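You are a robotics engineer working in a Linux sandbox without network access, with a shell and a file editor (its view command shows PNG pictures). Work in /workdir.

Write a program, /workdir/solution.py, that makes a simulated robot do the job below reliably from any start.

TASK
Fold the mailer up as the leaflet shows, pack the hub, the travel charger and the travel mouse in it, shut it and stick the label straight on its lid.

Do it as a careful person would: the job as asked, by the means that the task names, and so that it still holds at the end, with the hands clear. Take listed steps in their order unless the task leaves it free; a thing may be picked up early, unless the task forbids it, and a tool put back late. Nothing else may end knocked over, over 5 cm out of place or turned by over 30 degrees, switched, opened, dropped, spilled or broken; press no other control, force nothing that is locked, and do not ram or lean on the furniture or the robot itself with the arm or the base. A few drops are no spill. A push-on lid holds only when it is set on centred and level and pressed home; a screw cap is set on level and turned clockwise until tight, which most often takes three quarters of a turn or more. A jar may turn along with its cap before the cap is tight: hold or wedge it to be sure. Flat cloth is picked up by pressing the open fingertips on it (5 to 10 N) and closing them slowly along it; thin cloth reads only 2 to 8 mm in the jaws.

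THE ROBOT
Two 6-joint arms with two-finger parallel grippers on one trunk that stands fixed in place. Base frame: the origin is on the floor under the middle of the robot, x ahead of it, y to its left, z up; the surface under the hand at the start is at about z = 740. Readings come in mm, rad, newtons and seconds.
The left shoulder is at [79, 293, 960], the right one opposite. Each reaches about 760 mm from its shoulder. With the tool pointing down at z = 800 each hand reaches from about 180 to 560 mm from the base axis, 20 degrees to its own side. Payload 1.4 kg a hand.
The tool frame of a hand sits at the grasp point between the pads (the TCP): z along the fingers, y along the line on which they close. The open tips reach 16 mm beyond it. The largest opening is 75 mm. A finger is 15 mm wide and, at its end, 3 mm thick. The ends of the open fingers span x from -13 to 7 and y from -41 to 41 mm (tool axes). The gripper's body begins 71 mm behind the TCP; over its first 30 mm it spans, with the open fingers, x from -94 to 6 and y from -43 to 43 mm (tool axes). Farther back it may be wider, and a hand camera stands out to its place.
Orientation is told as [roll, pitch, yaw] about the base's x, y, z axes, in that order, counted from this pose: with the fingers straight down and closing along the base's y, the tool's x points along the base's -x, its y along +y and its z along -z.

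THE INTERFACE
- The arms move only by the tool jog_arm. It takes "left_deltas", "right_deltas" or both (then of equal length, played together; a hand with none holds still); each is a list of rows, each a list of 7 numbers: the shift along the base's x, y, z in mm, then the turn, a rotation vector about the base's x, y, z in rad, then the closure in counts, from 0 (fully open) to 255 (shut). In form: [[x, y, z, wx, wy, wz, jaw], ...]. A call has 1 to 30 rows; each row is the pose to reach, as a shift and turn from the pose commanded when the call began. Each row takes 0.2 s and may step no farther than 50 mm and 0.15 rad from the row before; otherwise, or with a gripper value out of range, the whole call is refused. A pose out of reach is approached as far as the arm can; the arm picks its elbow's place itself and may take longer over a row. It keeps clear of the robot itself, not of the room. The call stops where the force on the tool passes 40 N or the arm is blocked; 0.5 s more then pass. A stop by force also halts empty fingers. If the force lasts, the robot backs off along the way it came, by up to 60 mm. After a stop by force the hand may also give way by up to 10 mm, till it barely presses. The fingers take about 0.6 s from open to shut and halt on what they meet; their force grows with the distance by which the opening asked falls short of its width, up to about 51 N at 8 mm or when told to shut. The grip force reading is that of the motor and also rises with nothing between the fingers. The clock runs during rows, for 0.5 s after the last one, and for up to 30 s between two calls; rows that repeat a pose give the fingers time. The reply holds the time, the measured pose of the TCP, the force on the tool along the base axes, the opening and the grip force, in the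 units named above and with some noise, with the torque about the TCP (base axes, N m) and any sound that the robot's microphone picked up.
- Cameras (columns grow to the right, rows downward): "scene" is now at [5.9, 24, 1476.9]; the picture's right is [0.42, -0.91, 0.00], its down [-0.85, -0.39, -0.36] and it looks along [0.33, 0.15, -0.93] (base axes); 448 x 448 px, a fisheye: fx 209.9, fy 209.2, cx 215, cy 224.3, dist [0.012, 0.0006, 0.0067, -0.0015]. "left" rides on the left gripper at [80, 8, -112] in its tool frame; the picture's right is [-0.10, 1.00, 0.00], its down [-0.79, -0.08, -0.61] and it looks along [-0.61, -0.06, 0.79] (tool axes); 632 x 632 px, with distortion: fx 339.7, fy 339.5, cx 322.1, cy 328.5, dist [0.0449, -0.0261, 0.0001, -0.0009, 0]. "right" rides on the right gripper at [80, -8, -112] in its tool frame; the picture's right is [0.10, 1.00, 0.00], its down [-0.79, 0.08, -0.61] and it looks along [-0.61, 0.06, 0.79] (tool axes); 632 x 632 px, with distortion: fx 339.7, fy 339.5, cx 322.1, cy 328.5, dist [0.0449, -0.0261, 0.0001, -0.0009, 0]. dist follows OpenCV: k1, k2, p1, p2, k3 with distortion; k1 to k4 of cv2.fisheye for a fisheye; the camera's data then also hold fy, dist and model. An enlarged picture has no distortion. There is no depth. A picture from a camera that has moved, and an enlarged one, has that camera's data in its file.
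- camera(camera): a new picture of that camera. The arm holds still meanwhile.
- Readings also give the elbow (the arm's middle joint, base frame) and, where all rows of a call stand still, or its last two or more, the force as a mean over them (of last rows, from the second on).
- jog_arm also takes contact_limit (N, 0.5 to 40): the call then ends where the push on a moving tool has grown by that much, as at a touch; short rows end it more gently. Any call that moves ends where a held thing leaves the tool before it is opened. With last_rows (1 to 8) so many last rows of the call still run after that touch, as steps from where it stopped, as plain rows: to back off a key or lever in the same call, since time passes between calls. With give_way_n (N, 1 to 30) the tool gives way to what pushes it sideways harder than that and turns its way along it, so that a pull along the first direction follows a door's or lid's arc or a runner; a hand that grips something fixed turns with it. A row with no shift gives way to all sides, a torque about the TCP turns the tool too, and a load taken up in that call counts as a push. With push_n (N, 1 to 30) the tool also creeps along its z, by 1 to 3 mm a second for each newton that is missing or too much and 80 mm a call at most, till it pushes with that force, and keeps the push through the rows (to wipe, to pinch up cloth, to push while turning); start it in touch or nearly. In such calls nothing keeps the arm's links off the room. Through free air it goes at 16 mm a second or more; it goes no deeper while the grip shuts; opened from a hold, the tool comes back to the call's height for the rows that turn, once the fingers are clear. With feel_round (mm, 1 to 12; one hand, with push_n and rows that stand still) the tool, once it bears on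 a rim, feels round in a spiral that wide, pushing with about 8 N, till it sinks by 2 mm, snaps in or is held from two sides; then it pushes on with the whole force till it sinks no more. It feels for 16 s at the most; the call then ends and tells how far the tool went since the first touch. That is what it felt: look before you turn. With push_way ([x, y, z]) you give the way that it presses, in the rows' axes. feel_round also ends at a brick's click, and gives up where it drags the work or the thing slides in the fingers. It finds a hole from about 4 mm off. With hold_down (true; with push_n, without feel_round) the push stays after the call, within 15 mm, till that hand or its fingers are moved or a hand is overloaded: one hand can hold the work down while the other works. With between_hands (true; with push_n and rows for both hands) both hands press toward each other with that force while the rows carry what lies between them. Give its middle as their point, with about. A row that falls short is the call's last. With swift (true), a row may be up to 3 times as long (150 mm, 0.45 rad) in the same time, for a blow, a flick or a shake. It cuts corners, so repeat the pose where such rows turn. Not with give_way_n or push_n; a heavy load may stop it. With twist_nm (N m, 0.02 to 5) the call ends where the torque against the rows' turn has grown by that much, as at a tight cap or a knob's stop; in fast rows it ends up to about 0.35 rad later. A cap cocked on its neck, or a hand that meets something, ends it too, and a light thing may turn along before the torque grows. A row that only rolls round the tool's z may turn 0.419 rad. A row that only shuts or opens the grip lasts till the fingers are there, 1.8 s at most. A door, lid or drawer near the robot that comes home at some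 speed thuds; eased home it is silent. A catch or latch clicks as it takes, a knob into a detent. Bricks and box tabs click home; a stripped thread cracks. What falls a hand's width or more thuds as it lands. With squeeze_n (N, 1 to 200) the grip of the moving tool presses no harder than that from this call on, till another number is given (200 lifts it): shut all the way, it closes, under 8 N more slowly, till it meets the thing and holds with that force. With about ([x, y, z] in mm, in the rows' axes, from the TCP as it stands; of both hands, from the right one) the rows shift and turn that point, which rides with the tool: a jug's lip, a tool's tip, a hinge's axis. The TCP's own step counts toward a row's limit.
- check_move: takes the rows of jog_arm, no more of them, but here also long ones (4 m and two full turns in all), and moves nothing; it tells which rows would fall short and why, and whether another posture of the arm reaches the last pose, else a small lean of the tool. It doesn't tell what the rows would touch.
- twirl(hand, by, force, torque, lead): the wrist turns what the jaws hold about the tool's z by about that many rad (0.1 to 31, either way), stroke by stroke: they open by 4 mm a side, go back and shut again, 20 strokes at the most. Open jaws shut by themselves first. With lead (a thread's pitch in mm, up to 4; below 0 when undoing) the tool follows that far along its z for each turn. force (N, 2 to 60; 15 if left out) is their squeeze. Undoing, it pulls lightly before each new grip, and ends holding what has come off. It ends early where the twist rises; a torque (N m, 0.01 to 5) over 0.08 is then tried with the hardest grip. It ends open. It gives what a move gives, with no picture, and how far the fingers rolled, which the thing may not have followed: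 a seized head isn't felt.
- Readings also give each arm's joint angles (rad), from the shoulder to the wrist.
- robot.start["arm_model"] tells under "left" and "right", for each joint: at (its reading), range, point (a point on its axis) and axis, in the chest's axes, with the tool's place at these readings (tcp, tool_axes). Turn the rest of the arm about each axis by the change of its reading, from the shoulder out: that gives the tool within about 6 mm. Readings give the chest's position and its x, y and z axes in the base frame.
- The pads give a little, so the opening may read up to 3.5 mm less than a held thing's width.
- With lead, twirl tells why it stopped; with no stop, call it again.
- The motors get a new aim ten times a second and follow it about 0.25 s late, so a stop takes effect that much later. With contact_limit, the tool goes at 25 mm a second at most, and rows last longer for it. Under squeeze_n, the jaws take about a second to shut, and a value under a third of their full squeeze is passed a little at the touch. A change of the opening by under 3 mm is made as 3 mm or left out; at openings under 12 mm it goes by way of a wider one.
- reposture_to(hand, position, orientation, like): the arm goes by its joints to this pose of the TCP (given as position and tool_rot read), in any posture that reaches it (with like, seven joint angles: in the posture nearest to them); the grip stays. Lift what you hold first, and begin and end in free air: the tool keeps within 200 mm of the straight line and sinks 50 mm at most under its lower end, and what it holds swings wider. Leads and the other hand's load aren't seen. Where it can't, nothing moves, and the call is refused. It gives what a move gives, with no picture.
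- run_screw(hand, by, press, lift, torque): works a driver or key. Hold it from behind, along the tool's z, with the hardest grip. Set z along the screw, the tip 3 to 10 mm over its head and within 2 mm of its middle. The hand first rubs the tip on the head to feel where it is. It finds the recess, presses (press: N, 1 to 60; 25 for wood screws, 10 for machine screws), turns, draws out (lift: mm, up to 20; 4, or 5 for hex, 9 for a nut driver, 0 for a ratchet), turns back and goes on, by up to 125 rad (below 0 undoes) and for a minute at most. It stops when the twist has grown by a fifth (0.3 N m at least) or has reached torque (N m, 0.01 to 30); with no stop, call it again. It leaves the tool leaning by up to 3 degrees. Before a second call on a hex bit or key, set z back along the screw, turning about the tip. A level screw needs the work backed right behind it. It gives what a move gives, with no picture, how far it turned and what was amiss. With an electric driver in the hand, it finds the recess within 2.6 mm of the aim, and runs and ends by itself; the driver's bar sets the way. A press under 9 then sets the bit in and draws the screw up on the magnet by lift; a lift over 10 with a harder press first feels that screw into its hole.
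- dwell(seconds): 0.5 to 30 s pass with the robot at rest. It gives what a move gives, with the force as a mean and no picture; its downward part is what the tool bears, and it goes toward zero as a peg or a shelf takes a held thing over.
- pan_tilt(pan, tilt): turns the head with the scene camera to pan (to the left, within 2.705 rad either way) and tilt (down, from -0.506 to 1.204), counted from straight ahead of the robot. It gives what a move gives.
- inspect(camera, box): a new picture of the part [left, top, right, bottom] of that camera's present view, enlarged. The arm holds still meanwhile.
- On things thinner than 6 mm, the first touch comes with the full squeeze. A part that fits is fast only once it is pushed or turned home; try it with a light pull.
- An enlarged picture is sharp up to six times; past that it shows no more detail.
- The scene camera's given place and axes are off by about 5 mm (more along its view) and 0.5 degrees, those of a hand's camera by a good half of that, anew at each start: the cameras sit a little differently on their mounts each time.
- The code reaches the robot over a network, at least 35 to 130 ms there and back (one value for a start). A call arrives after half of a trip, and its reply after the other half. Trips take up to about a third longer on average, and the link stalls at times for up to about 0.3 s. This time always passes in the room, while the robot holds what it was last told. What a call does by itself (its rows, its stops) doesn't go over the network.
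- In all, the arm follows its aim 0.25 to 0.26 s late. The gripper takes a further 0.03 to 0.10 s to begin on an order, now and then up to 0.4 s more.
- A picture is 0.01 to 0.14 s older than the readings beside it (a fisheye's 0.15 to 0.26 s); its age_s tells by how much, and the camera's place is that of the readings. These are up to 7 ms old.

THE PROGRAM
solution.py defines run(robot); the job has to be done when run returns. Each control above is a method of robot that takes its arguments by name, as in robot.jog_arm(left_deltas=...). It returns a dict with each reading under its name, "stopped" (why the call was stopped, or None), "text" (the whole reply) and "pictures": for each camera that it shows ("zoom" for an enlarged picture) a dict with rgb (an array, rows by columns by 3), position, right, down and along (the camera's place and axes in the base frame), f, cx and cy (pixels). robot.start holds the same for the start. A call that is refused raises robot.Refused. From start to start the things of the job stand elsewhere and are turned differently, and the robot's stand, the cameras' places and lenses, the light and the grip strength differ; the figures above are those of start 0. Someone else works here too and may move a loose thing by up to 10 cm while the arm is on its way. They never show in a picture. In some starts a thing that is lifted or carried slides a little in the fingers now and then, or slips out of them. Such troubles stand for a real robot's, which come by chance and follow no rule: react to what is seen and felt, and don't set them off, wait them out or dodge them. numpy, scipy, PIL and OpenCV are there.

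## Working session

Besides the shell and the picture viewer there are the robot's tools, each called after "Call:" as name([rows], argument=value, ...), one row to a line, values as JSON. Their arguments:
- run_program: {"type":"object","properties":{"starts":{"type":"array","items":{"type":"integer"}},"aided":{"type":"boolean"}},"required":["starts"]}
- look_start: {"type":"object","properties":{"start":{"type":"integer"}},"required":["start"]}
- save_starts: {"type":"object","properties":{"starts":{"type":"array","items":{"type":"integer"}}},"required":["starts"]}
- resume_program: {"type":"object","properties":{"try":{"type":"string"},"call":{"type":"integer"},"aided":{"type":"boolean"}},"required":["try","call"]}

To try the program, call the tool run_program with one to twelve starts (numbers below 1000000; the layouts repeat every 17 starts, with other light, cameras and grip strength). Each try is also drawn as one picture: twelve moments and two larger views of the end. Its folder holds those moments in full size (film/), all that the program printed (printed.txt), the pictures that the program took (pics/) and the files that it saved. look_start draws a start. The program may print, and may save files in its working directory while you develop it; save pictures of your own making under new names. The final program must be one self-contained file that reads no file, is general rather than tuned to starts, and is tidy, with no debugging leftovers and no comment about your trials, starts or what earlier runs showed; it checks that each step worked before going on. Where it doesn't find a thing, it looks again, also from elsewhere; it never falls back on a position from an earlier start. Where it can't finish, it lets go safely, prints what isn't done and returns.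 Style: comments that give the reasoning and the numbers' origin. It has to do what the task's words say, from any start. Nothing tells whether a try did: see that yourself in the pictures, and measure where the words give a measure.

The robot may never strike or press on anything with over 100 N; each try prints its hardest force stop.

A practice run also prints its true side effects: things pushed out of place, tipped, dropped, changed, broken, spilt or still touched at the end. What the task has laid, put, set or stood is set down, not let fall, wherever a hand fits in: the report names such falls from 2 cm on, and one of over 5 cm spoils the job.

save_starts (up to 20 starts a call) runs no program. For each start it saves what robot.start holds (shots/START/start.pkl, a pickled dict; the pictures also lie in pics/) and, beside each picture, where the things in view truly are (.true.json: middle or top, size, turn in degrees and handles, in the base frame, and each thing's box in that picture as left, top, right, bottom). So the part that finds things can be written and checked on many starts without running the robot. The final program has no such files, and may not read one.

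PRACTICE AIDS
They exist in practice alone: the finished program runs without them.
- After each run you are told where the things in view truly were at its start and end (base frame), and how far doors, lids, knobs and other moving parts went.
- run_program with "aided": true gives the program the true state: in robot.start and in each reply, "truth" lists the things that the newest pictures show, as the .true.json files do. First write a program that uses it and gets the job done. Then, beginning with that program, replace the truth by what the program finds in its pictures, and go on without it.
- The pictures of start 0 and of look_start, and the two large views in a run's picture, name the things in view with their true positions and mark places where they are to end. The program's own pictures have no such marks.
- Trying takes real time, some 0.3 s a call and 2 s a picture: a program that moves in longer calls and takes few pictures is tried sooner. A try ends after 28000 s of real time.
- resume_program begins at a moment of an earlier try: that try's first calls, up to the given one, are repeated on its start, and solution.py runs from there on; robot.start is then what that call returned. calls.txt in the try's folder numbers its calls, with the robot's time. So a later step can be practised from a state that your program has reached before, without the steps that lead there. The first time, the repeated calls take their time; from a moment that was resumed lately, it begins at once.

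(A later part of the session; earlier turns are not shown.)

```bash
cd /workdir && cp old/solution_ctx19a.py solution.py && wc -l src/*.py && cat src/e_move.py
```

```text
   176 src/a_base.py
    79 src/b_card.py
   304 src/c_arm.py
   128 src/d_blank.py
   196 src/d_sight.py
   232 src/e_bench.py
   300 src/e_move.py
   246 src/e_pack.py
   400 src/f_fold.py
   182 src/g_shut.py
   176 src/h_label.py
   116 src/i_job.py
  2535 total


# ---------------------------------------------------------------- moving the mailer about

MIDDLE = np.array([[45.0, 0.0]])    # of the smallest circle round the flat blank
# Where a fingertip may press to drag the blank; the first 16 stay low when its back crease is bent.
DRAG_POINTS = np.array([(x, side * y) for x, y in [
    (30, 185), (-30, 185), (30, 130), (-30, 130), (-85, 122), (-85, 40), (0, 60), (85, 122), (180, 110), (245, 55),
    (170, 30)] for side in SIDES])
# What the mailer is dragged by: points, their height, the hands' twists off the line from their shoulders, and their
# least lean. On the shut box the hands are so near each other that they lean apart, or the wrists would meet.
Handle = namedtuple("Handle", "points top twists lean")
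FLAT_BLANK = Handle(DRAG_POINTS, CARD, (30, 65), 0)
BENT_BLANK = Handle(DRAG_POINTS[:16], CARD, (30, 65), 0)
SHUT_BOX = Handle(np.array([(0, 80), (0, -80)]), LID_Z, (-35,), 15)
# Lines along a hand's edges, in its own frame: x from and to, y with shut fingers, z, and the share
# of the opening that adds to y. Fingers first, then their rail, the motors and the camera.
HAND_POINTS = np.array([(x, side * y, z, side * share) for side in SIDES for x0, x1, y, z, share in [
    (-5, 6, 3, 0, 0.5), (-30, 6, 10, -26, 0.5), (-52, 6, 19, -47, 0.5), (-93, 6, 24, -66, 0.5),
    (-93, 6, 24, -82, 0.5), (-82, -3, 43, -82, 0), (-82, -3, 43, -102, 0), (-82, -3, 15, -102, 0),
    (-92, -14, 24, -135, 0), (-78, -10, 28, -168, 0), (-78, -10, 28, -200, 0), (-78, -10, 28, -235, 0),
    (72, 102, 20, -124, 0), (72, 102, 20, -154, 0)] for x in np.linspace(x0, x1, 2 + (x1 - x0) // 25)])
WALLS_SHAPE = np.array(rectangle(-65, 75, -223, 223), float)    # what the mailer covers with two walls up
BOX_SHAPE = np.array(rectangle(-60, 85, -140, 140), float)      # and with all four
USUAL_PLACE = np.array([355.0, -10.0, 0.0])     # of the mailer: both hands have the most play round it
OVERHANG = 18.0                     # of the floor at the table's edge, to tip the blank; it would fall at 110
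COLUMN = 84.0                       # the radius of the robot's column, which the overhanging blank may meet
NEAREST = COLUMN + FLOOR_X + WALL + 6       # of the flat blank
STATIONS = np.mgrid[325:426:10, -150:131:10, -25:11:5].reshape(3, -1).T.astype(float)    # what both can reach
# A place for a step, with its cost and the points through which the hands then pass.
Choice = namedtuple("Choice", "cost place points")


def hand_points(tip, opening):
    return carry(tip, HAND_POINTS[:, :3] + opening * np.outer(HAND_POINTS[:, 3], [0, 1, 0]))


def off_plate(tcp, opening):
    """How far a hand keeps from the plate that carries the arms. The robot judges that by the pose it reads."""
    x, _, z = hand_points(tcp @ TIP, opening).T
    return np.max([x - 158, z - 855, 790 - z], 0).min()


def distances(taken):
    """For each cell of the map how far it is from the cells taken; negative within them."""
    outside, inside = (cv2.distanceTransform(np.uint8(part), cv2.DIST_L2, 5) for part in (taken == 0, taken > 0))
    return CELL * np.minimum(outside - inside, 500)


def hindrance(arm, target, opening, heights):
    """How many points of a hand would meet something at a pose; infinite if the arm can't take it."""
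    joints, points = arm.posture(target), hand_points(target, opening)
    if joints is None or arm.leeway(joints) < 0.04 or off_plate(arm.chain(joints)[0], opening) < 12:
        return np.inf
    return np.sum(points[:, 2] - TABLE_Z < heights[cells(points)] - 1)


class Mover(Bench):
    """Moving the hands round the mailer, choosing places for it and dragging it there."""

    def in_room(self, vectors):
        """Shifts or forces that are given along the mailer's axes, along the robot's."""
        return np.asarray(vectors, float) @ self.box[:3, :3].T

    def spot(self, place, axes, point=(0, 0, 0)):
        """The pose of a hand that has a point of its own at a place; place and axes in the mailer's frame."""
        return self.box @ pose(np.asarray(place, float) - axes @ point, axes)

    def lag(self, arm):
        """What a hand lacks to its aim, in the mailer's frame."""
        return (arm.aim - arm.tip)[:3, 3] @ self.box[:3, :3]

    def travel(self, targets):
        """Swing hands {arm: (pose, opening)} through the air to poses that are high over the table."""
        self.rise(*targets)
        postures = {arm: arm.posture(target) for arm, (target, _) in targets.items()}
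        if any(joints is None for joints in postures.values()):
            raise Stuck("a place is out of reach")
        self.play({arm: arm.swing(joints, targets[arm][1]) for arm, joints in postures.items()})

    def stand_by(self, *arms):
        """Beside the mailer the hands hide little of it, and can turn any way."""
        self.travel({arm: (self.beside(arm), arm.opening) for arm in arms})

    def beside(self, arm):
        return pose([max(self.place[0] - 45, 300), self.place[1] + arm.side * 210, TABLE_Z + 110],
                    mirrored(arm.side, 0, 25, 90))

    def hop(self, targets, height=70.0):
        """Bring hands {arm: (pose, opening)} to poses by way of a height over the table."""
        plans = {}
        for arm, (target, opening) in targets.items():
            ends = [pose([0, 0, max(0, TABLE_Z + height - end[2, 3])]) @ end for end in (arm.aim, target)]
            plans[arm] = arm.along([*ends, target], 180, opening=[arm.opening, opening, opening])
        self.play(plans)
        self.settle(*targets)

    def hold(self, arm, place, axes, force=22.0, height=70.0):
        """Pin the card to the table under the shut fingers, so that friction holds it against half that force."""
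        target = self.spot([*place, CARD], axes)
        self.hop({arm: (pose(20 * UP) @ target, 0)}, height)
        self.move(arm, [target, target], 40, [(0, 0, 0), -force * UP])

    def unhold(self, *arms):
        self.play({arm: arm.along([arm.tip, pose(30 * UP) @ arm.tip], 80) for arm in arms})

    def withdraw(self):
        """Let go of whatever the hands touch, draw them out the way that their fingers point, and park them."""
        for arm in self.arms.values():
            with suppress(Stuck):
                if arm.laden:           # goods are set down first
                    self.move(arm, [pose((TABLE_Z + 4 - arm.tip[2, 3]) * UP) @ arm.tip], 25, contact_limit=8)
            with suppress(Stuck):
                self.move(arm, [arm.tip] * 3, opening=min(arm.gap + 14, FULL_OPENING), squeeze_n=200)
                self.move(arm, [arm.aim @ pose([0, 0, -50])])
        self.park(*self.arms.values())

    def insist(self, step, tries=4):
        """Do a step; where it goes wrong, let go, see how the mailer lies, and begin it again."""
        for _ in range(tries - 1):
            try:
                return step()
            except Stuck as trouble:
                print(f"Trying again, as {trouble}.")
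                trace(self, "trouble", trouble, *self.arms.values())
            with suppress(Stuck):
                self.withdraw()
                if self.ground is not None:
                    self.locate()
        return step()

    def rehearse(self, step, place):
        """Go through step(job) in the mind, with the mailer at a place.

        Returns a cost for coming near a joint's limit or the robot's plate, the points that the
        hands pass, and the moments {side: (joints, push, opening)} of the whole step."""
        twin, moves, moments = copy.copy(self), [], []
        twin.place, twin.arms = np.array(place), {side: copy.copy(arm) for side, arm in self.arms.items()}
        for arm in twin.arms.values():
            arm.give = 0.0              # that is kept for when the mailer lies a little off the place

        def play(plans, **_):
            for i in range(max(len(plan) for plan in plans.values())):
                for arm in (arm for arm in plans if i < len(plans[arm])):
                    moves.append((arm, *plans[arm][i]))
                    arm.joints, arm.push, arm.opening = plans[arm][i]
                    arm.goal = arm.joints
                moments.append({side: (arm.goal, arm.push, arm.opening) for side, arm in twin.arms.items()})
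            return "heard: click, click"
        twin.play = play
        twin.settle = twin.rest = twin.survey = twin.expect = twin.sight = lambda *_: True
        twin.slip = lambda *_: None
        try:
            twin.stand_by(*twin.arms.values())
            del moves[:], moments[:-1]
            step(twin)
        except Stuck:
            return np.inf, None, None
        leeway = min(arm.leeway(joints) for arm, joints, _, _ in moves)
        plate = min(off_plate(arm.asked(joints, push), opening) for arm, joints, push, opening in moves)
        points = np.concatenate([hand_points(arm.tip_at(joints), opening) for arm, joints, _, opening in moves])
        return 3000 * max(0, 0.05 - leeway) + 3 * max(0, 14 - plate) ** 2, points, moments

    def clashes(self, moments):
        """In how many of the moments the robot would hold one arm off the other. Only it knows that, so it is asked."""
        steps = [{arm: (pose([0, -4 * side, 0]) @ arm.asked(*moment[side][:2]), moment[side][2])    # 8 mm to spare
                  for side, arm in self.arms.items()} for moment in moments[::2]]
        close, count = [step for step in steps if apart(*(to for to, _ in step.values()))[0] < 260], 0
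        for i in range(0, len(close), 20):
            rows = {arm.name + "_deltas": [arm.row(*step[arm]) for step in steps[:1] + close[i:i + 20]]
                    for arm in self.arms.values()}
            short = re.search(r"row ([\d, ]+)\(.*other arm", self.robot.check_move(**rows)["text"])
            count += 2 * len(short[1].split(",")) if short else 0
        return count

    def station(self, step, shape, before, places=STATIONS):
        """Choose where the mailer, which covers a shape, is to lie for a step."""
        # Costs count as mm off the usual place. Having to move the mailer at all counts 50.
        cost = np.linalg.norm((places - USUAL_PLACE) * [1.5, 1, 3], axis=1)
        cost += 50 * np.any(places != before, 1)
        cost += 1e4 * (placed(places, PANELS["floor"][3])[..., 0].min(1) < self.edge - OVERHANG - 1)
        for first in places[np.argsort(cost)]:
            if (points := self.rehearse(step, first)[1]) is not None:
                break
        else:
            return Choice(np.inf, before, None)
        # The hands take the same room round the mailer wherever it lies. They are to keep 14 mm off other things.
        points = np.unique(6 * np.round(carry(invert(on_table(*first)), points) / 6), axis=0)
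        points = np.r_[points, edge_points(shape, 25)[0]]
        for height in (LOW, TALL):
            room, low = distances(self.heights >= height), points[points[:, 2] < height]
            cost += [12 * max(0, 14 - room[cells(placed(place, low))].min()) for place in places]
        best, guess = Choice(np.inf, before, None), np.zeros(len(places))
        for _ in range(200):
            i = np.argmin(cost + guess)
            if cost[i] + guess[i] >= best.cost:
                break
            lack, points, moments = self.rehearse(step, places[i])
            if cost[i] + lack < best.cost and (count := self.clashes(moments)):
                lack += 100 + 15 * count
            best = min(best, Choice(cost[i] + lack, places[i], points), key=lambda choice: choice.cost)
            # Places near a poor one are likely to be poor too.
            guess = np.maximum(guess, min(lack, 200) * np.exp(-np.sum(((places - places[i]) / [15, 25, 8]) ** 2, 1)))
            guess[i] = np.inf
        return best

    def expect(self, worked, trouble):
        if not worked:
            raise Stuck(trouble)

    def route(self, start, goal):
        """Places, one drag apart, by which the flat blank gets to a goal without touching what has to stay."""
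        room, turned = distances(self.heights), shift(start, goal)[2]
        rim = edge_points(OUTLINE, 40)[0][:, :2] - MIDDLE
        ends = placed([start, goal], MIDDLE)[:, 0]
        # A way leads by one stop, and the blank turns before it, at it or after it.
        stops = grid(np.arange(self.edge + 130, 500, 20), np.arange(-200, 201, 20), 0).reshape(-1, 3)[:, :2]
        ways = [np.c_[[ends[0], stop, stop, ends[1]], start[2] + turned * np.array([0, *shares, 1])]
                for stop in [ends[1], *stops] for shares in ((1, 1), (0.5, 0.5), (0, 0), (0, 1), (0.25, 0.75))]

        def cost(way):
            points = placed(np.linspace(way[:-1], way[1:], 10), rim)
            gaps = np.minimum(room[cells(points)], np.linalg.norm(points, axis=-1) - COLUMN).min(-1)
            lengths = np.linalg.norm(np.diff(way, axis=0) * [1, 1, 3], axis=1)
            return lengths @ (1 + np.mean(np.maximum(0, 25 - gaps) ** 2, 0) / 40) + 30 * np.count_nonzero(lengths > 1)
        way, places = min(ways, key=cost), []
        for a, b in zip(way, way[1:]):
            count = int(np.ceil(max(abs(b - a) / [200, 200, 40]) - 0.02))
            places += [np.r_[placed(a + (b - a) * (i + 1) / count, -MIDDLE)[0], a[2] + (b - a)[2] * (i + 1) / count]
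                       for i in range(count)]
        return places

    def meets_body(self, arm, way):
        """Whether the robot would hold an arm off its body on a way, or past its end, where a lagging hand is sent."""
        joints, rows, onward = arm.posture(way[0]), [], unit((way[-1] - way[0])[:3, 3])
        for target in way + [pose(far * onward) @ way[-1] for far in (8, 16)]:
            joints = arm.solve(target, joints)[0]
            rows.append(arm.row(arm.asked(joints, -8 * UP), 0))
        return "robot's body" in self.robot.check_move(**{arm.name + "_deltas": rows})["text"]

    def drag_way(self, arm, tracks, handle, other):
        """The poses of a hand along the track farthest out on its side that it can follow, clear of the other's way."""
        heights, tight = self.heights_but(), []
        for track in sorted(tracks, key=lambda track: -min(arm.side * track[:, 1])):
            out = track - arm.points[0, :2]
            # Beyond 400 mm from its shoulder a hand has to lean outward; nearer, that would fold the arm up.
            leans = np.interp(np.linalg.norm(out, axis=1), [380, 620], [handle.lean, 45])
            for twist in handle.twists if track[:, 0].min() > self.edge + 12 else ():
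                # Leant fingers stand on a corner, 6 mm from their middle.
                way = [pose([*point, TABLE_Z + handle.top + 6 * sin(lean)],
                            hand(bearing(out[3]) - arm.side * twist, lean, bearing(out[3])))
                       for point, lean in zip(track, leans)]
                tried = [way[0], way[3], way[5], pose(100 * UP) @ way[0], pose(30 * UP) @ way[5]]
                if (all(cdist(hand_points(a, 0), hand_points(b, 0)).min() > 35 for a, b in zip(way, other))
                        and not any(hindrance(arm, at, 0, heights) for at in tried)):
                    if not self.meets_body(arm, way):
                        return way
                    trace(self, "note", "tight", arm.name, track[0], track[5], twist)
                    tight.append(way)
        self.expect(tight, "the mailer is out of reach")
        return tight[0]

    def drag(self, goal, handle):
        """Drag the mailer to a place under two fingertips, which press on two of the handle's points."""
        tracks = placed(np.linspace(self.place, self.place + shift(self.place, goal), 6), handle.points)
        # A fingertip creeps over the card by 2 mm and a sixth of its way, so it starts that much behind.
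        tracks += (tracks - tracks.mean(0)) * (0.17 + 2 / (np.linalg.norm(tracks[5] - tracks[0], axis=1)[:, None] + 1))
        ways, way = {}, []
        for arm in self.arms.values():
            ways[arm] = way = self.drag_way(arm, tracks.swapaxes(0, 1), handle, way)
        self.travel({arm: (pose(100 * UP) @ way[0], 0) for arm, way in ways.items()})
        self.hop({arm: (pose(25 * UP) @ way[0], 0) for arm, way in ways.items()})
        self.play({arm: arm.along(way[:1] * 2, 50, [(0, 0, 0), -8 * UP]) for arm, way in ways.items()})
        # The push is right only at the height where the card stopped the finger.
        slips = {arm: arm.tip[:3, 3] - way[0][:3, 3] for arm, way in ways.items()}
        ways = {arm: pose(slips[arm] * UP) @ way for arm, way in ways.items()}
        # The table's friction takes 3 N; what the soft arms still lag is then made up.
        pulls = {arm: 3 * unit(np.diff(way, axis=0)[:, :3, 3]) - 8 * UP for arm, way in ways.items()}
        with suppress(Stuck):           # a drag that ends early is seen by the caller's look
            self.play({arm: arm.along(way[1:], 80, pulls[arm]) for arm, way in ways.items()})
            for _ in range(4):
                lags = {arm: (way[-1][:3, 3] + slips[arm] - arm.tip[:3, 3]) * [1, 1, 0] for arm, way in ways.items()}
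                if max(map(np.linalg.norm, lags.values())) < 2 or "out of reach" in self.play(
                        {arm: arm.along([pose(lag) @ arm.aim], 40, arm.push) for arm, lag in lags.items()}):
                    break
        self.unhold(*ways)
        self.place = np.array(goal, float)
        self.park(*ways)

    def slide(self, goal, near_enough):
        """Bring the blank to a place, looking after each drag where it has got to."""
        places = self.route(self.place, goal)
        for _ in range(len(places) + 6):
            if len(places) <= 1 and np.all(abs(shift(self.place, goal)) < near_enough):
                return
            self.drag(places.pop(0) if places else goal, BENT_BLANK if self.folds else FLAT_BLANK)
            if self.locate() > 40:
                places = self.route(self.place, goal)
            trace(self, "dragged", self.place, goal)
        raise Stuck("the blank doesn't slide to its place")
```

```bash
cd /workdir && cat src/e_bench.py
```

```text
# ---------------------------------------------------------------- looking round

# (yaw, lean, toward) of the right hand for its pictures of the blank; the left one mirrors them.
# They span the postures in which the hands then work.
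GAUGE_VIEWS = [(20, 10, 40), (-45, 20, 40), (-20, 35, 90), (45, 40, 80), (95, 30, 100), (135, 15, 60),
               (80, 30, 10), (10, 35, 0)]


def mirrored(side, yaw, lean=0.0, toward=0.0):
    """Axes given for the right hand, for the hand of either side."""
    return hand(-side * yaw, lean, -side * toward)


class Bench(Rig):
    """Gauging the arms, and keeping track of what lies where."""

    def __init__(self, robot):
        super().__init__(robot)
        self.place = None               # x, y and heading of the mailer
        self.folds = {}                 # the angle of each of its panels
        self.things = {}                # x, y and heading of the goods and of the label
        self.ground = None              # the table's colour to the head camera
        self.edge = None                # x of its front edge
        self.spots = None               # the places on it where goods can lie, and where the label can
        self.heights = None             # map of what stands on it and has to stay

    @property
    def box(self):
        return on_table(*self.place)

    def park(self, *arms):
        self.rise(*arms)
        self.play({arm: arm.swing(PARKED, FULL_OPENING) for arm in arms})

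    def rise(self, *arms, height=100.0):
        """Lift hands over the things on the table; those that are far out come nearer as they rise."""
        plans = {}
        for arm in arms:
            lack, way = TABLE_Z + height - arm.aim[2, 3], (arm.points[0] - arm.aim[:3, 3]) * [1, 1, 0]
            for nearer in (0, 0.4, 1) if lack > 5 else ():
                target = pose(lack * (UP + nearer * unit(way))) @ arm.aim
                if arm.solve(target, arm.goal)[1] < 1:
                    plans[arm] = arm.along([target], 180)
                    break
        if plans:
            self.play(plans)

    def overview(self):
        return self.look(grid(MAP_X[[15, -1]], MAP_Y[[15, -5]], TABLE_Z))

    def look_at_blank(self):
        return self.look(carry(self.box, np.c_[OUTLINE * 1.1, np.zeros(len(OUTLINE))]))

    def gauge_head(self):
        """Find the blank, and correct the head camera's height and tilt so that it lies flat on the table."""
        self.place, seen = spot_blank(self.overview())
        if seen < 0.6:
            return False
        picture = self.look_at_blank()

        def head(x):
            return pose(picture.told[:3, 3] + x[3] * UP, turn([x[4], x[5], 0]) @ picture.told[:3, :3])
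        fit = fit_outline(picture, lambda x: invert(on_table(*(self.place + x[:3]))) @ head(x),
                          [20, 20, 5, 8, 0.01, 0.01], (14, 8, 4, 3, 3))
        if fit is not None:
            self.place, self.head.frame = self.place + fit[0][:3], head(fit[0])
        return fit is not None

    def find_blank(self):
        """Measure where the flat blank lies now, and return how far that is from where it was."""
        before = self.place
        for anew in (False, True, True):
            if anew:
                self.park(*self.arms.values())
                place, seen = spot_blank(self.overview())
                self.place = place if seen > 0.4 else before
            picture = self.look_at_blank()
            fit = fit_outline(picture, lambda x: invert(on_table(*(self.place + x))) @ picture.frame,
                              [30, 30, 10], (20, 12, 6, 3, 3))
            if fit is not None:
                self.place = self.place + fit[0]
                return np.linalg.norm(shift(before, self.place) * [1, 1, 3])
        raise Stuck("the blank can't be found")

    def show_blank(self, arm):
        """Show the blank to a hand's camera from several sides."""
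        middle = carry(self.box, [50, 0, 0])
        for view in GAUGE_VIEWS:
            axes = mirrored(arm.side, *view)
            # The fingers leave the picture free around 20 degrees off the tool's axis.
            sight = axes @ [-sin(20), 0, cos(20)]
            place = middle - 320 * sight - axes @ arm.camera_seat()[:3, 3]
            place = np.clip(place, [230, -300, TABLE_Z + 130], [520, 300, TABLE_Z + 220])
            home = np.r_[arm.points[0, :2] + [250, -arm.side * 150], place[2]]
            for share in (0, 0.25, 0.5, 0.75):
                joints = arm.posture(pose(place + share * (home - place), axes))
                if joints is not None and arm.leeway(joints) > 0.01:
                    plan = arm.swing(joints, FULL_OPENING)
                    self.play({arm: plan + plan[-1:] * 3})
                    sight_blank(arm, self.look_from(arm), self.box)
                    break

    def gauge(self):
        """Find the blank, and with it the errors of the head camera and of both arms."""
        for arm in self.arms.values():
            self.anchor(arm)
        self.park(*self.arms.values())
        for tilt in (1.1, 1.0, 1.2):
            self.aim_head(tilt=tilt)
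            if self.gauge_head():
                break
        else:
            raise Stuck("the blank can't be found")
        for arm in self.arms.values():
            for _ in range(3):
                arm.sightings, arm.errors = [], USUAL.copy()
                self.show_blank(arm)
                self.park(arm)
                # If the blank was moved meanwhile, the pictures don't belong together.
                if self.find_blank() < 2 and len(arm.sightings) >= 6:
                    break
            else:
                raise Stuck(f"the {arm.name} arm can't be gauged")

    def measure_edge(self):
        """The robot's own plate hides a near edge from the head, so the hand that will work there looks."""
        arm = self.arms[RIGHT]
        for y in (-150, -250, -50):
            self.edge = find_edge(self.look_down(arm, [330, y, 130], 80))
            if self.edge is not None:
                return self.park(arm)
        raise Stuck("the table's edge can't be found")

    def tiles(self):
        """Enlarged pictures from the head that together show the table within the arms' reach."""
        return [self.look(grid([x - 150, x + 150], [y - 170, y + 170], TABLE_Z))
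                for x in (330, 600) for y in (390, 130, -130, -420)]

    def views(self, tiles=None):
        """Ever new sets of (picture, the table's colour in it, lenience), each with the likeness that will do."""
        # Parked arms hide the table's ends, so they then swing farther out or in.
        for swung, enough in ((0.0, SURE), (-0.6, SURE), (0.4, LIKELY)):
            if swung or not tiles:
                self.rise(*self.arms.values())
                self.play({arm: arm.swing(PARKED + [swung, 0, 0, 0, 0, 0]) for arm in self.arms.values()})
                tiles = self.tiles()
            yield [(tile, self.ground, 1.0) for tile in tiles], enough
        # What the lid or the feeder hides from the head, a hand sees from above.
        pictures = []
        for arm in self.arms.values():
            pictures += [self.look_down(arm, [x, arm.side * y, 200]) for x, y in [(300, 420), (400, 330), (300, 240)]]
            self.park(arm)
        yield [(picture, table_colour(picture, picture.frame[:2, 3] + rectangle(50, 200, -150, 150)), HAND_LENIENCE)
               for picture in pictures], SURE

    def look_down(self, arm, place, yaw=0.0):
        """A picture from a hand that stands still at a place over the table."""
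        plan = arm.swing(arm.posture(pose(TABLE_Z * UP + place, hand(yaw, 10))), FULL_OPENING)
        self.play({arm: plan + plan[-1:] * 3})
        return self.look_from(arm)

    def seek(self, name, tiles=None):
        """Find a thing anywhere on the table but where the others lie."""
        best, spots = (0.0, None), self.spots[name == "label"]
        for other, place in self.things.items():
            if other != name:
                spots = spots[np.linalg.norm(spots - place[:2], axis=1) > (70 if other == "label" else 30)]
        for views, enough in self.views(tiles):
            finds = [find_thing(picture, ground, LOOKS[name], spots, lenience) for picture, ground, lenience in views]
            best = max(best, *finds, key=lambda found: found[0])
            if best[0] > enough:
                self.things[name] = best[1]
                trace(self, "seek", name, best)
                return
        raise Stuck(f"the {name} can't be found")

    def chart(self):
        """Find the label and the goods, and map what else stands on the table."""
        pictures, free = self.tiles(), patch(placed(self.place, OUTLINE))
        self.ground, bare = map_table(pictures, free)
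        free |= bare
        points = grid(MAP_X, MAP_Y, TABLE_Z)[..., :2]
        reach = np.min([np.linalg.norm(points - arm.points[0, :2], axis=-1) for arm in self.arms.values()], 0)
        # Goods have mostly table round them, unlike the drawings on the leaflet and the print on the label.
        ring = disc(76) - np.pad(disc(60), 4)
        around = cv2.filter2D(np.float32(free), -1, ring / ring.sum())
        self.spots = points[(around > 0.45) & (reach < 620)], points[reach < 680]
        for name in ("label",) + GOODS[::-1]:
            self.seek(name, pictures)
        eye = self.head.frame[:3, 3]
        for name in GOODS:
            foot = footprint(name, self.things[name], 8)
            hidden = eye[:2] + (foot - eye[:2]) * (1 + GOODS_HEIGHT / (eye[2] - TABLE_Z))
            free |= patch(foot) | patch(hidden)
        free[MAP_X < max(self.edge + 12, 200)] = 1      # up to 200 the robot's plate hides the table
        fixed = cv2.morphologyEx(1 - free, cv2.MORPH_OPEN, disc(12))
        _, parts, stats, _ = cv2.connectedComponentsWithStats(fixed)
        small = stats[parts, cv2.CC_STAT_AREA] * CELL ** 2 < 100 ** 2
        feeder = patch(placed(self.things["label"], FEEDER))
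        self.heights = np.maximum(fixed * np.where(small, LOW, TALL), TALL * feeder)

    def heights_but(self, name=None):
        """The map of heights with the goods in it but one, a little widened."""
        heights = self.heights
        for other in set(GOODS) & set(self.things) - {name}:
            heights = np.maximum(heights, (GOODS_HEIGHT + 5) * patch(footprint(other, self.things[other])))
        return cv2.dilate(heights, disc(4))

    def locate(self):
        """Look for the mailer in the shape that it has by now; returns how far it has moved."""
        if not self.folds:
            return self.find_blank()
        if self.folds["back"] < 75:
            return self.survey(*(name for name in ("floor", "back") if name in self.folds))
        unlatched = [side for side in SIDES if 0 < self.folds.get(("inner", side), 0) < 90]
        return self.survey("lid", *((name, side) for side in unlatched for name in ("outer", "rim")))

    def survey(self, *loose):
        """Measure the mailer's place, and the angles of the panels named; returns how far it has moved."""
        before, folds = self.place, self.folds
        for margin in (40, 160, 40, 40):
            frames = panel_frames(self.box, folds)
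            corners = np.vstack([carry(frames[name], np.pad(PANELS[name][3], ((0, 0), (0, 1)))) for name in PANELS])
            picture = self.look(np.r_[corners + [margin, margin, 0], corners - [margin, margin, 0]])
            brown = brownness(picture, self.ground, self.edge, self.arms.values())
            last, (self.place, self.folds, covered) = self.place, fit_mailer(picture, brown, self.place, folds, loose)
            trace(self, "survey", picture, loose, covered)
            # The label covers a third of what is seen of the shut box.
            if margin < 100 and covered > 0.55 and np.linalg.norm(shift(last, self.place) * [1, 1, 3]) < 25:
                return np.linalg.norm(shift(before, self.place) * [1, 1, 2])
        raise Stuck("the mailer isn't to be seen as it should be")
```

```bash
cd /workdir && cat src/c_arm.py
```

```text
# ---------------------------------------------------------------- the arms

JOINTS = [0, 1, 3, 4, 5, 6]         # the third of the seven readings is no joint
STRAIGHT_DOWN = np.diag([-1.0, 1.0, -1.0])
TIP = pose([0, 0, 16])              # poses of a hand are those of the point between its fingers' ends
FULL_OPENING = 75.0
# Joint angles with the hand high up and outside the head camera's view of the table.
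PARKED = np.array([-0.55, -0.05, 1.75, 1.40, 1.57, -0.5])
STRETCHED = 0.4                     # the elbow's least angle; at 0.24 the arm is straight, and only 2 mm longer
# N m for each rad that a joint lags behind its command, from pressing on the table.
STIFFNESS = np.array([300.0, 280.0, 250.0, 22.0, 15.0, 10.0])

# An arm's errors: the pose of its foot (6 numbers), the zero of each joint (6), the seat of its
# camera (6) and the sag of each joint (6, rad per N m). USUAL and SPREAD are what is expected.
FOOT, ZERO, SEAT, SAG = (slice(i, i + 6) for i in range(0, 24, 6))
USUAL = np.r_[np.zeros(18), 0, 0.001, 0.0003, 0.007, 0.007, 0]
SPREAD = np.r_[15, 15, 10, 0.02, 0.02, 1e-6, 0.02, 0.02, 0.02, 0.06, 0.06, 0.06,
               3, 3, 4, 0.006, 0.006, 0.006, 1e-6, 0.0005, 0.0007, 0.002, 0.002, 1e-6]
PLAY = np.array([1.5, 0.5, 0.25, 0.3, 0.55, 0.4]) / 1000    # half the backlash of each gear
LINK_KG = np.array([1.47, 0.98, 0.47, 0.4, 0.6])            # rough; the sag is fitted against them


def hand(yaw=0.0, lean=0.0, toward=0.0):
    """Axes of a hand whose camera looks along yaw, leant so that its fingers point toward a bearing."""
    return about([sin(toward), -cos(toward), 0], lean) @ about(UP, yaw) @ STRAIGHT_DOWN


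class Arm:
    """The model of one arm: where its fingertips truly are, and what to command to get them somewhere."""

    def __init__(self, start, side):
        self.side, self.name = side, "left" if side == LEFT else "right"
        model = start["arm_model"][self.name]
        chest = pose(start["chest position"], np.transpose(start["chest axes"]))
        self.zero = np.array(model["at"])[JOINTS]
        self.low, self.high = np.array(model["range"])[JOINTS].T + [[0.02], [-0.02]]
        self.low[2] = STRETCHED
        self.points = carry(chest, np.array(model["point"])[JOINTS])
        self.axes = unit(np.array(model["axis"])[JOINTS] @ chest[:3, :3].T)
        self.tool = chest @ pose(model["tcp"], Rotation.from_matrix(np.transpose(model["tool_axes"])).as_matrix())
        self.errors = USUAL.copy()
        self.sightings = []
        self.finger_ends = []
        self.opening = FULL_OPENING
        self.read(start)
        self.mount = invert(self.reading) @ Picture(start["pictures"][self.name]).told
        self.goal = self.joints.copy()      # where the joints are meant to be ...
        self.push = np.zeros(3)             # ... the force meant for the fingertips there ...
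        self.command = self.reading         # ... and the pose of the TCP that was asked for that
        self.trim = np.zeros(3)             # added to each command, for what the tool rests off it
        self.slack = np.zeros(6)            # how far each link trails its motor within the backlash
        self.give = 0.35                    # the rad by which a pose at a limit may be turned otherwise than asked

    def read(self, reply):
        turned = Rotation.from_euler("xyz", reply[self.name + "_tool_rot"]).as_matrix()
        self.reading = pose(reply[self.name + "_position"], turned @ STRAIGHT_DOWN)
        self.gap = reply[self.name + "_opening"]
        self.force = np.array(reply.get(self.name + "_mean force", reply[self.name + "_ft_force"]))
        # The pose is read more finely than the joints are, so the joints are worked out from it.
        coarse = np.array(reply[self.name + "_joint angles"])[JOINTS]
        self.joints = self.solve(self.reading, coarse, lambda q: self.chain(q)[0], limited=False)[0]

    def chain(self, joints):
        """The TCP's pose as it would be read, and a point on and the direction of each joint's axis."""
        axes, place = np.eye(3), np.zeros(3)
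        points, ways = np.empty((6, 3)), np.empty((6, 3))
        for i in range(6):
            points[i], ways[i] = axes @ self.points[i] + place, axes @ self.axes[i]
            axes = axes @ turn(self.axes[i] * (joints[i] - self.zero[i]))
            place = points[i] - axes @ self.points[i]
        return pose(place, axes) @ self.tool, points, ways

    def weight(self, joints):
        """The torque of the arm's own weight on each joint."""
        tool, points, ways = self.chain(joints)
        middles = np.r_[(points[1:4] + points[2:5]) / 2, points[5:], [carry(tool, [-44, 0, -90])]]
        mass = np.cumsum(LINK_KG[::-1])[::-1, None]
        lever = np.cumsum((middles * LINK_KG[:, None])[::-1], 0)[::-1] - mass * points[1:]
        return np.r_[0, 0.00981 * (lever[:, 0] * ways[1:, 1] - lever[:, 1] * ways[1:, 0])]

    def tip_at(self, joints, errors=None):
        """Where the fingertips truly are when the joints read so."""
        errors = self.errors if errors is None else errors
        foot = pose(self.points[0]) @ nudge(errors[FOOT]) @ pose(-self.points[0])
        return foot @ self.chain(joints + errors[ZERO] + errors[SAG] * self.weight(joints))[0] @ TIP

    def camera_seat(self, errors=None):
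        """The pose of the hand's camera, from the fingertips."""
        return invert(TIP) @ self.mount @ nudge((self.errors if errors is None else errors)[SEAT])

    @property
    def tip(self):
        return self.tip_at(self.joints - self.slack)

    @property
    def aim(self):
        return self.tip_at(self.goal)

    @property
    def laden(self):
        """Whether the jaws are shut on one of the goods, of which the thinnest measures 17 mm."""
        return self.opening == 0 and self.gap > 12

    def solve(self, target, joints, forward=None, limited=True, lever=200.0):
        """Joint angles near the given ones for a pose, and by how much (mm) they miss it."""
        forward = forward or self.tip_at
        for _ in range(40):
            now = forward(joints)
            # A turn is weighed by a lever: as a rule the way from the wrist to the fingers.
            miss = np.r_[target[:3, 3] - now[:3, 3], lever * turn_vector(target[:3, :3] @ now[:3, :3].T)]
            if miss @ miss < 0.002:
                break
            tool, points, ways = self.chain(joints)
            slopes = np.c_[np.cross(ways, tool[:3, 3] - points), lever * ways]
            for _ in range(3):          # a joint that would pass its limit is left out
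                step = np.linalg.solve(slopes @ slopes.T + 25 * np.eye(6), slopes @ miss)
                held = limited & np.where(step < 0, joints <= self.low, joints >= self.high) & (step != 0)
                if not held.any():
                    break
                slopes[held] = 0
            if abs(step).max() < 2e-5:
                break
            joints = joints + step * min(1, 0.4 / abs(step).max())
            if limited:
                joints = np.clip(joints, self.low, self.high)
        return joints, np.linalg.norm(miss)

    def reach(self, target, joints):
        """The same for a move: where the pose lies a little past a joint's limit, at least its place is kept."""
        joints, miss = self.solve(target, joints)
        if miss > 1 and self.give:
            near = self.solve(target, joints, lever=15.0)[0]
            far, wide = apart(target, self.tip_at(near))
            if wide < self.give:
                return near, far
        return joints, miss

    def posture(self, target):
        """Joint angles for a pose with the elbow up and the wrist unflipped, or None if out of reach."""
        way = target[:2, 3] - self.points[0, :2]
        seed = np.array([-self.side * np.arctan2(way[1], way[0]), 0.6, 1.6, 0.8, 1.57, 0.0])
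        joints, miss = self.reach(target, seed)
        return joints if miss < 1 else None

    def leeway(self, joints):
        """How far the joint nearest to a limit is from it. The last of the elbow's stretch gives little reach."""
        return np.minimum((joints - self.low) * [1, 1, 0.2, 1, 1, 1], self.high - joints).min()

    def asked(self, joints, push):
        """The pose to command so that the soft joints press with that force where they are stopped."""
        tool, points, ways = self.chain(joints)
        torques = np.cross(ways, (tool @ TIP)[:3, 3] - points) @ push / 1000
        return pose(self.trim) @ self.chain(np.clip(joints + torques / STIFFNESS, self.low, self.high))[0]

    def row(self, to, opening):
        """The row of jog_arm for a pose of the TCP and an opening."""
        swing = turn_vector(to[:3, :3] @ self.command[:3, :3].T)
        return np.r_[(to - self.command)[:3, 3], swing, np.clip(255 * (1 - opening / FULL_OPENING), 0, 255)].tolist()

    # A plan is a list of steps (joints, push, opening), one for each 0.2 s.

    def along(self, poses, speed=100.0, push=(0, 0, 0), opening=None):
        """Plan straight lines through the poses at a speed (mm/s); push and opening may be one for each."""
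        pushes = np.broadcast_to(np.asarray(push, float), (len(poses), 3))
        openings = np.broadcast_to(self.opening if opening is None else opening, len(poses))
        plan, joints, last = [], self.goal, (self.aim, self.push, self.opening)
        for now in zip(poses, pushes, openings):
            far, wide = apart(last[0], now[0])
            # A push grows by 3 N a step at most, so that it doesn't come as a blow.
            count = int(np.ceil(max(max(far, 200 * wide) / (0.2 * speed), np.linalg.norm(now[1] - last[1]) / 3, 1)))
            for share in np.arange(1, count + 1) / count:
                joints, miss = self.reach(blend(last[0], now[0], share), joints)
                if miss > 6:
                    raise Stuck(f"the {self.name} hand can't reach {np.round(now[0][:3, 3])}")
                plan.append((joints, last[1] + share * (now[1] - last[1]), last[2] + share * (now[2] - last[2])))
            last = now
        return plan

    def swing(self, joints, opening=None):
        """Plan a move through free air by the joints."""
        if joints is None:
            raise Stuck(f"a place is out of the {self.name} hand's reach")
        count = int(np.ceil(abs(joints - self.goal).max() / 0.12)) + 1
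        opening = self.opening if opening is None else opening
        return [(self.goal + (joints - self.goal) * i / count, np.zeros(3), opening) for i in range(1, count + 1)]


def shorten(steps):
    """Divide steps {arm: (pose, opening)} so that none is longer than a row may be: 50 mm and 0.15 rad."""
    out, last = [], {arm: arm.command for arm in steps[0]}
    for step in steps:
        parts = int(max(max(np.divide(apart(last[arm], step[arm][0]), (48, 0.145))) for arm in step)) + 1
        out += [{arm: (blend(last[arm], to, (k + 1) / parts), opening) for arm, (to, opening) in step.items()}
                for k in range(parts)]
        last = {arm: step[arm][0] for arm in step}
    return out


def harmless(stopped, heard):
    """Whether a move may go on, given why its last call was stopped and the text of all its calls."""
    if not stopped:
        # A push is asked for as a pose beyond the work, so it may fall a little short without harm.
        misses = [float(miss) for miss in re.findall(r"short by ([\d.]+) mm", heard)]
        return len(misses) < 20 and max(misses, default=0) < 25
    if "left the tool" in stopped:      # card that gives way between the jaws is taken for a dropped thing
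        return heard.count("left the tool") < 9
    # Card that lands on its edge makes the force peak for a moment. What is truly in the way stops the hand again.
    return "passed its limit" in stopped and heard.count("passed its limit") < 2


class Rig:
    """The robot, with the errors of its arms and cameras taken out."""

    def __init__(self, robot):
        self.robot = robot
        self.arms = {side: Arm(robot.start, side) for side in SIDES}
        self.reply = robot.start
        self.head = None                # the head camera's whole picture; the head then stays put

    def note(self, reply):
        self.reply = reply
        for arm in self.arms.values():
            arm.read(reply)
        return reply

    def anchor(self, arm):
        """Command the pose that the arm is in, as rows count from the command. Returns what was heard meanwhile."""
        turned = Rotation.from_matrix(arm.reading[:3, :3] @ STRAIGHT_DOWN).as_euler("xyz")
        arm.command = arm.reading
        try:
            return self.note(self.robot.reposture_to(hand=arm.name, position=arm.command[:3, 3].tolist(),
                                                     orientation=turned.tolist(),
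                                                     like=self.reply[arm.name + "_joint angles"]))["text"]
        except self.robot.Refused:
            return ""                   # the reading is within a millimetre or two of the command

    def play(self, plans, **options):
        """Run the plans {arm: plan} together. Returns what was heard meanwhile."""
        plans = {arm: plans.get(arm, [(arm.goal, arm.push, arm.opening)]) for arm in self.arms.values()}
        steps = [{} for _ in range(max(len(plan) for plan in plans.values()))]
        carrying = [arm for arm, plan in plans.items() if arm.laden and plan[-1][2] == 0]
        for arm, plan in plans.items():
            for i, step in enumerate(steps):
                joints, arm.push, arm.opening = plan[min(i, len(plan) - 1)]
                arm.slack, arm.goal = np.clip(arm.slack + joints - arm.goal, -PLAY, PLAY), joints
                step[arm] = arm.asked(joints, arm.push), arm.opening
        heard = ""
        while steps:
            steps = shorten(steps)
            reply = self.note(self.robot.jog_arm(
                **{arm.name + "_deltas": [arm.row(*step[arm]) for step in steps[:30]] for arm in plans}, **options))
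            heard, stopped = heard + reply["text"], reply["stopped"]
            # A call ends with the row in which it is stopped or falls short.
            row = re.search(r"(?:stopped in|as the arm can:) row (\d+)", reply["text"])
            done = int(row[1]) if row else len(steps[:30])
            for arm in plans:
                arm.command = steps[done - 1][arm][0]
                if stopped or arm.name + " hand out of reach" in reply["text"]:
                    heard += self.anchor(arm)
            emptied = [arm for arm in carrying if "left the tool" in heard and not arm.laden]
            if emptied or not harmless(stopped, heard):
                for arm in plans:
                    arm.goal, arm.push = arm.joints.copy(), np.zeros(3)
                if emptied:
                    raise Lost(emptied[0].tip[:3, 3])
                raise Stuck(f"a move ended early ({(stopped or 'out of reach').split(' (the')[0]})")
            steps = steps[done - bool(stopped):]
        return heard

    def move(self, arm, poses, speed=100.0, push=(0, 0, 0), opening=None, **options):
        return self.play({arm: arm.along(poses, speed, push, opening)}, **options)

    def settle(self, *arms):
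        """In free air, take out what the hands have come to rest off their aims."""
        for _ in range(2):
            off = {arm: arm.aim[:3, 3] - arm.tip[:3, 3] for arm in arms}
            arms = [arm for arm in arms if np.linalg.norm(off[arm]) > 1.2]
            for arm in arms:
                arm.trim = np.clip(arm.trim + 0.8 * off[arm], -12, 12)
            if arms:
                self.play({arm: arm.along([arm.aim]) * 2 for arm in arms})

    def rest(self, seconds=0.5):
        self.note(self.robot.dwell(seconds=seconds))

    def aim_head(self, pan=0.0, tilt=1.1):
        self.note(self.robot.pan_tilt(pan=pan, tilt=tilt))
        self.rest()
        self.head = Picture(self.robot.camera(camera="scene")["pictures"]["scene"])

    def look(self, points):
        """An enlarged picture from the head that takes in the points."""
        at = self.head.pixels(points).reshape(-1, 2)
        size = self.head.rgb.shape[0]
        half = min(max(np.ptp(at, axis=0).max() / 2 + 2, 20), size / 2)
        middle = np.clip((at.min(0) + at.max(0)) / 2, half, size - half)
        box = [int(v) for v in np.r_[middle - half, middle + half].round()]
        return Picture(self.robot.inspect(camera="scene", box=box)["pictures"]["zoom"], self.head.frame)

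    def look_from(self, arm):
        data = self.robot.camera(camera=arm.name)["pictures"][arm.name]
        return Picture(data, arm.tip @ arm.camera_seat())
```

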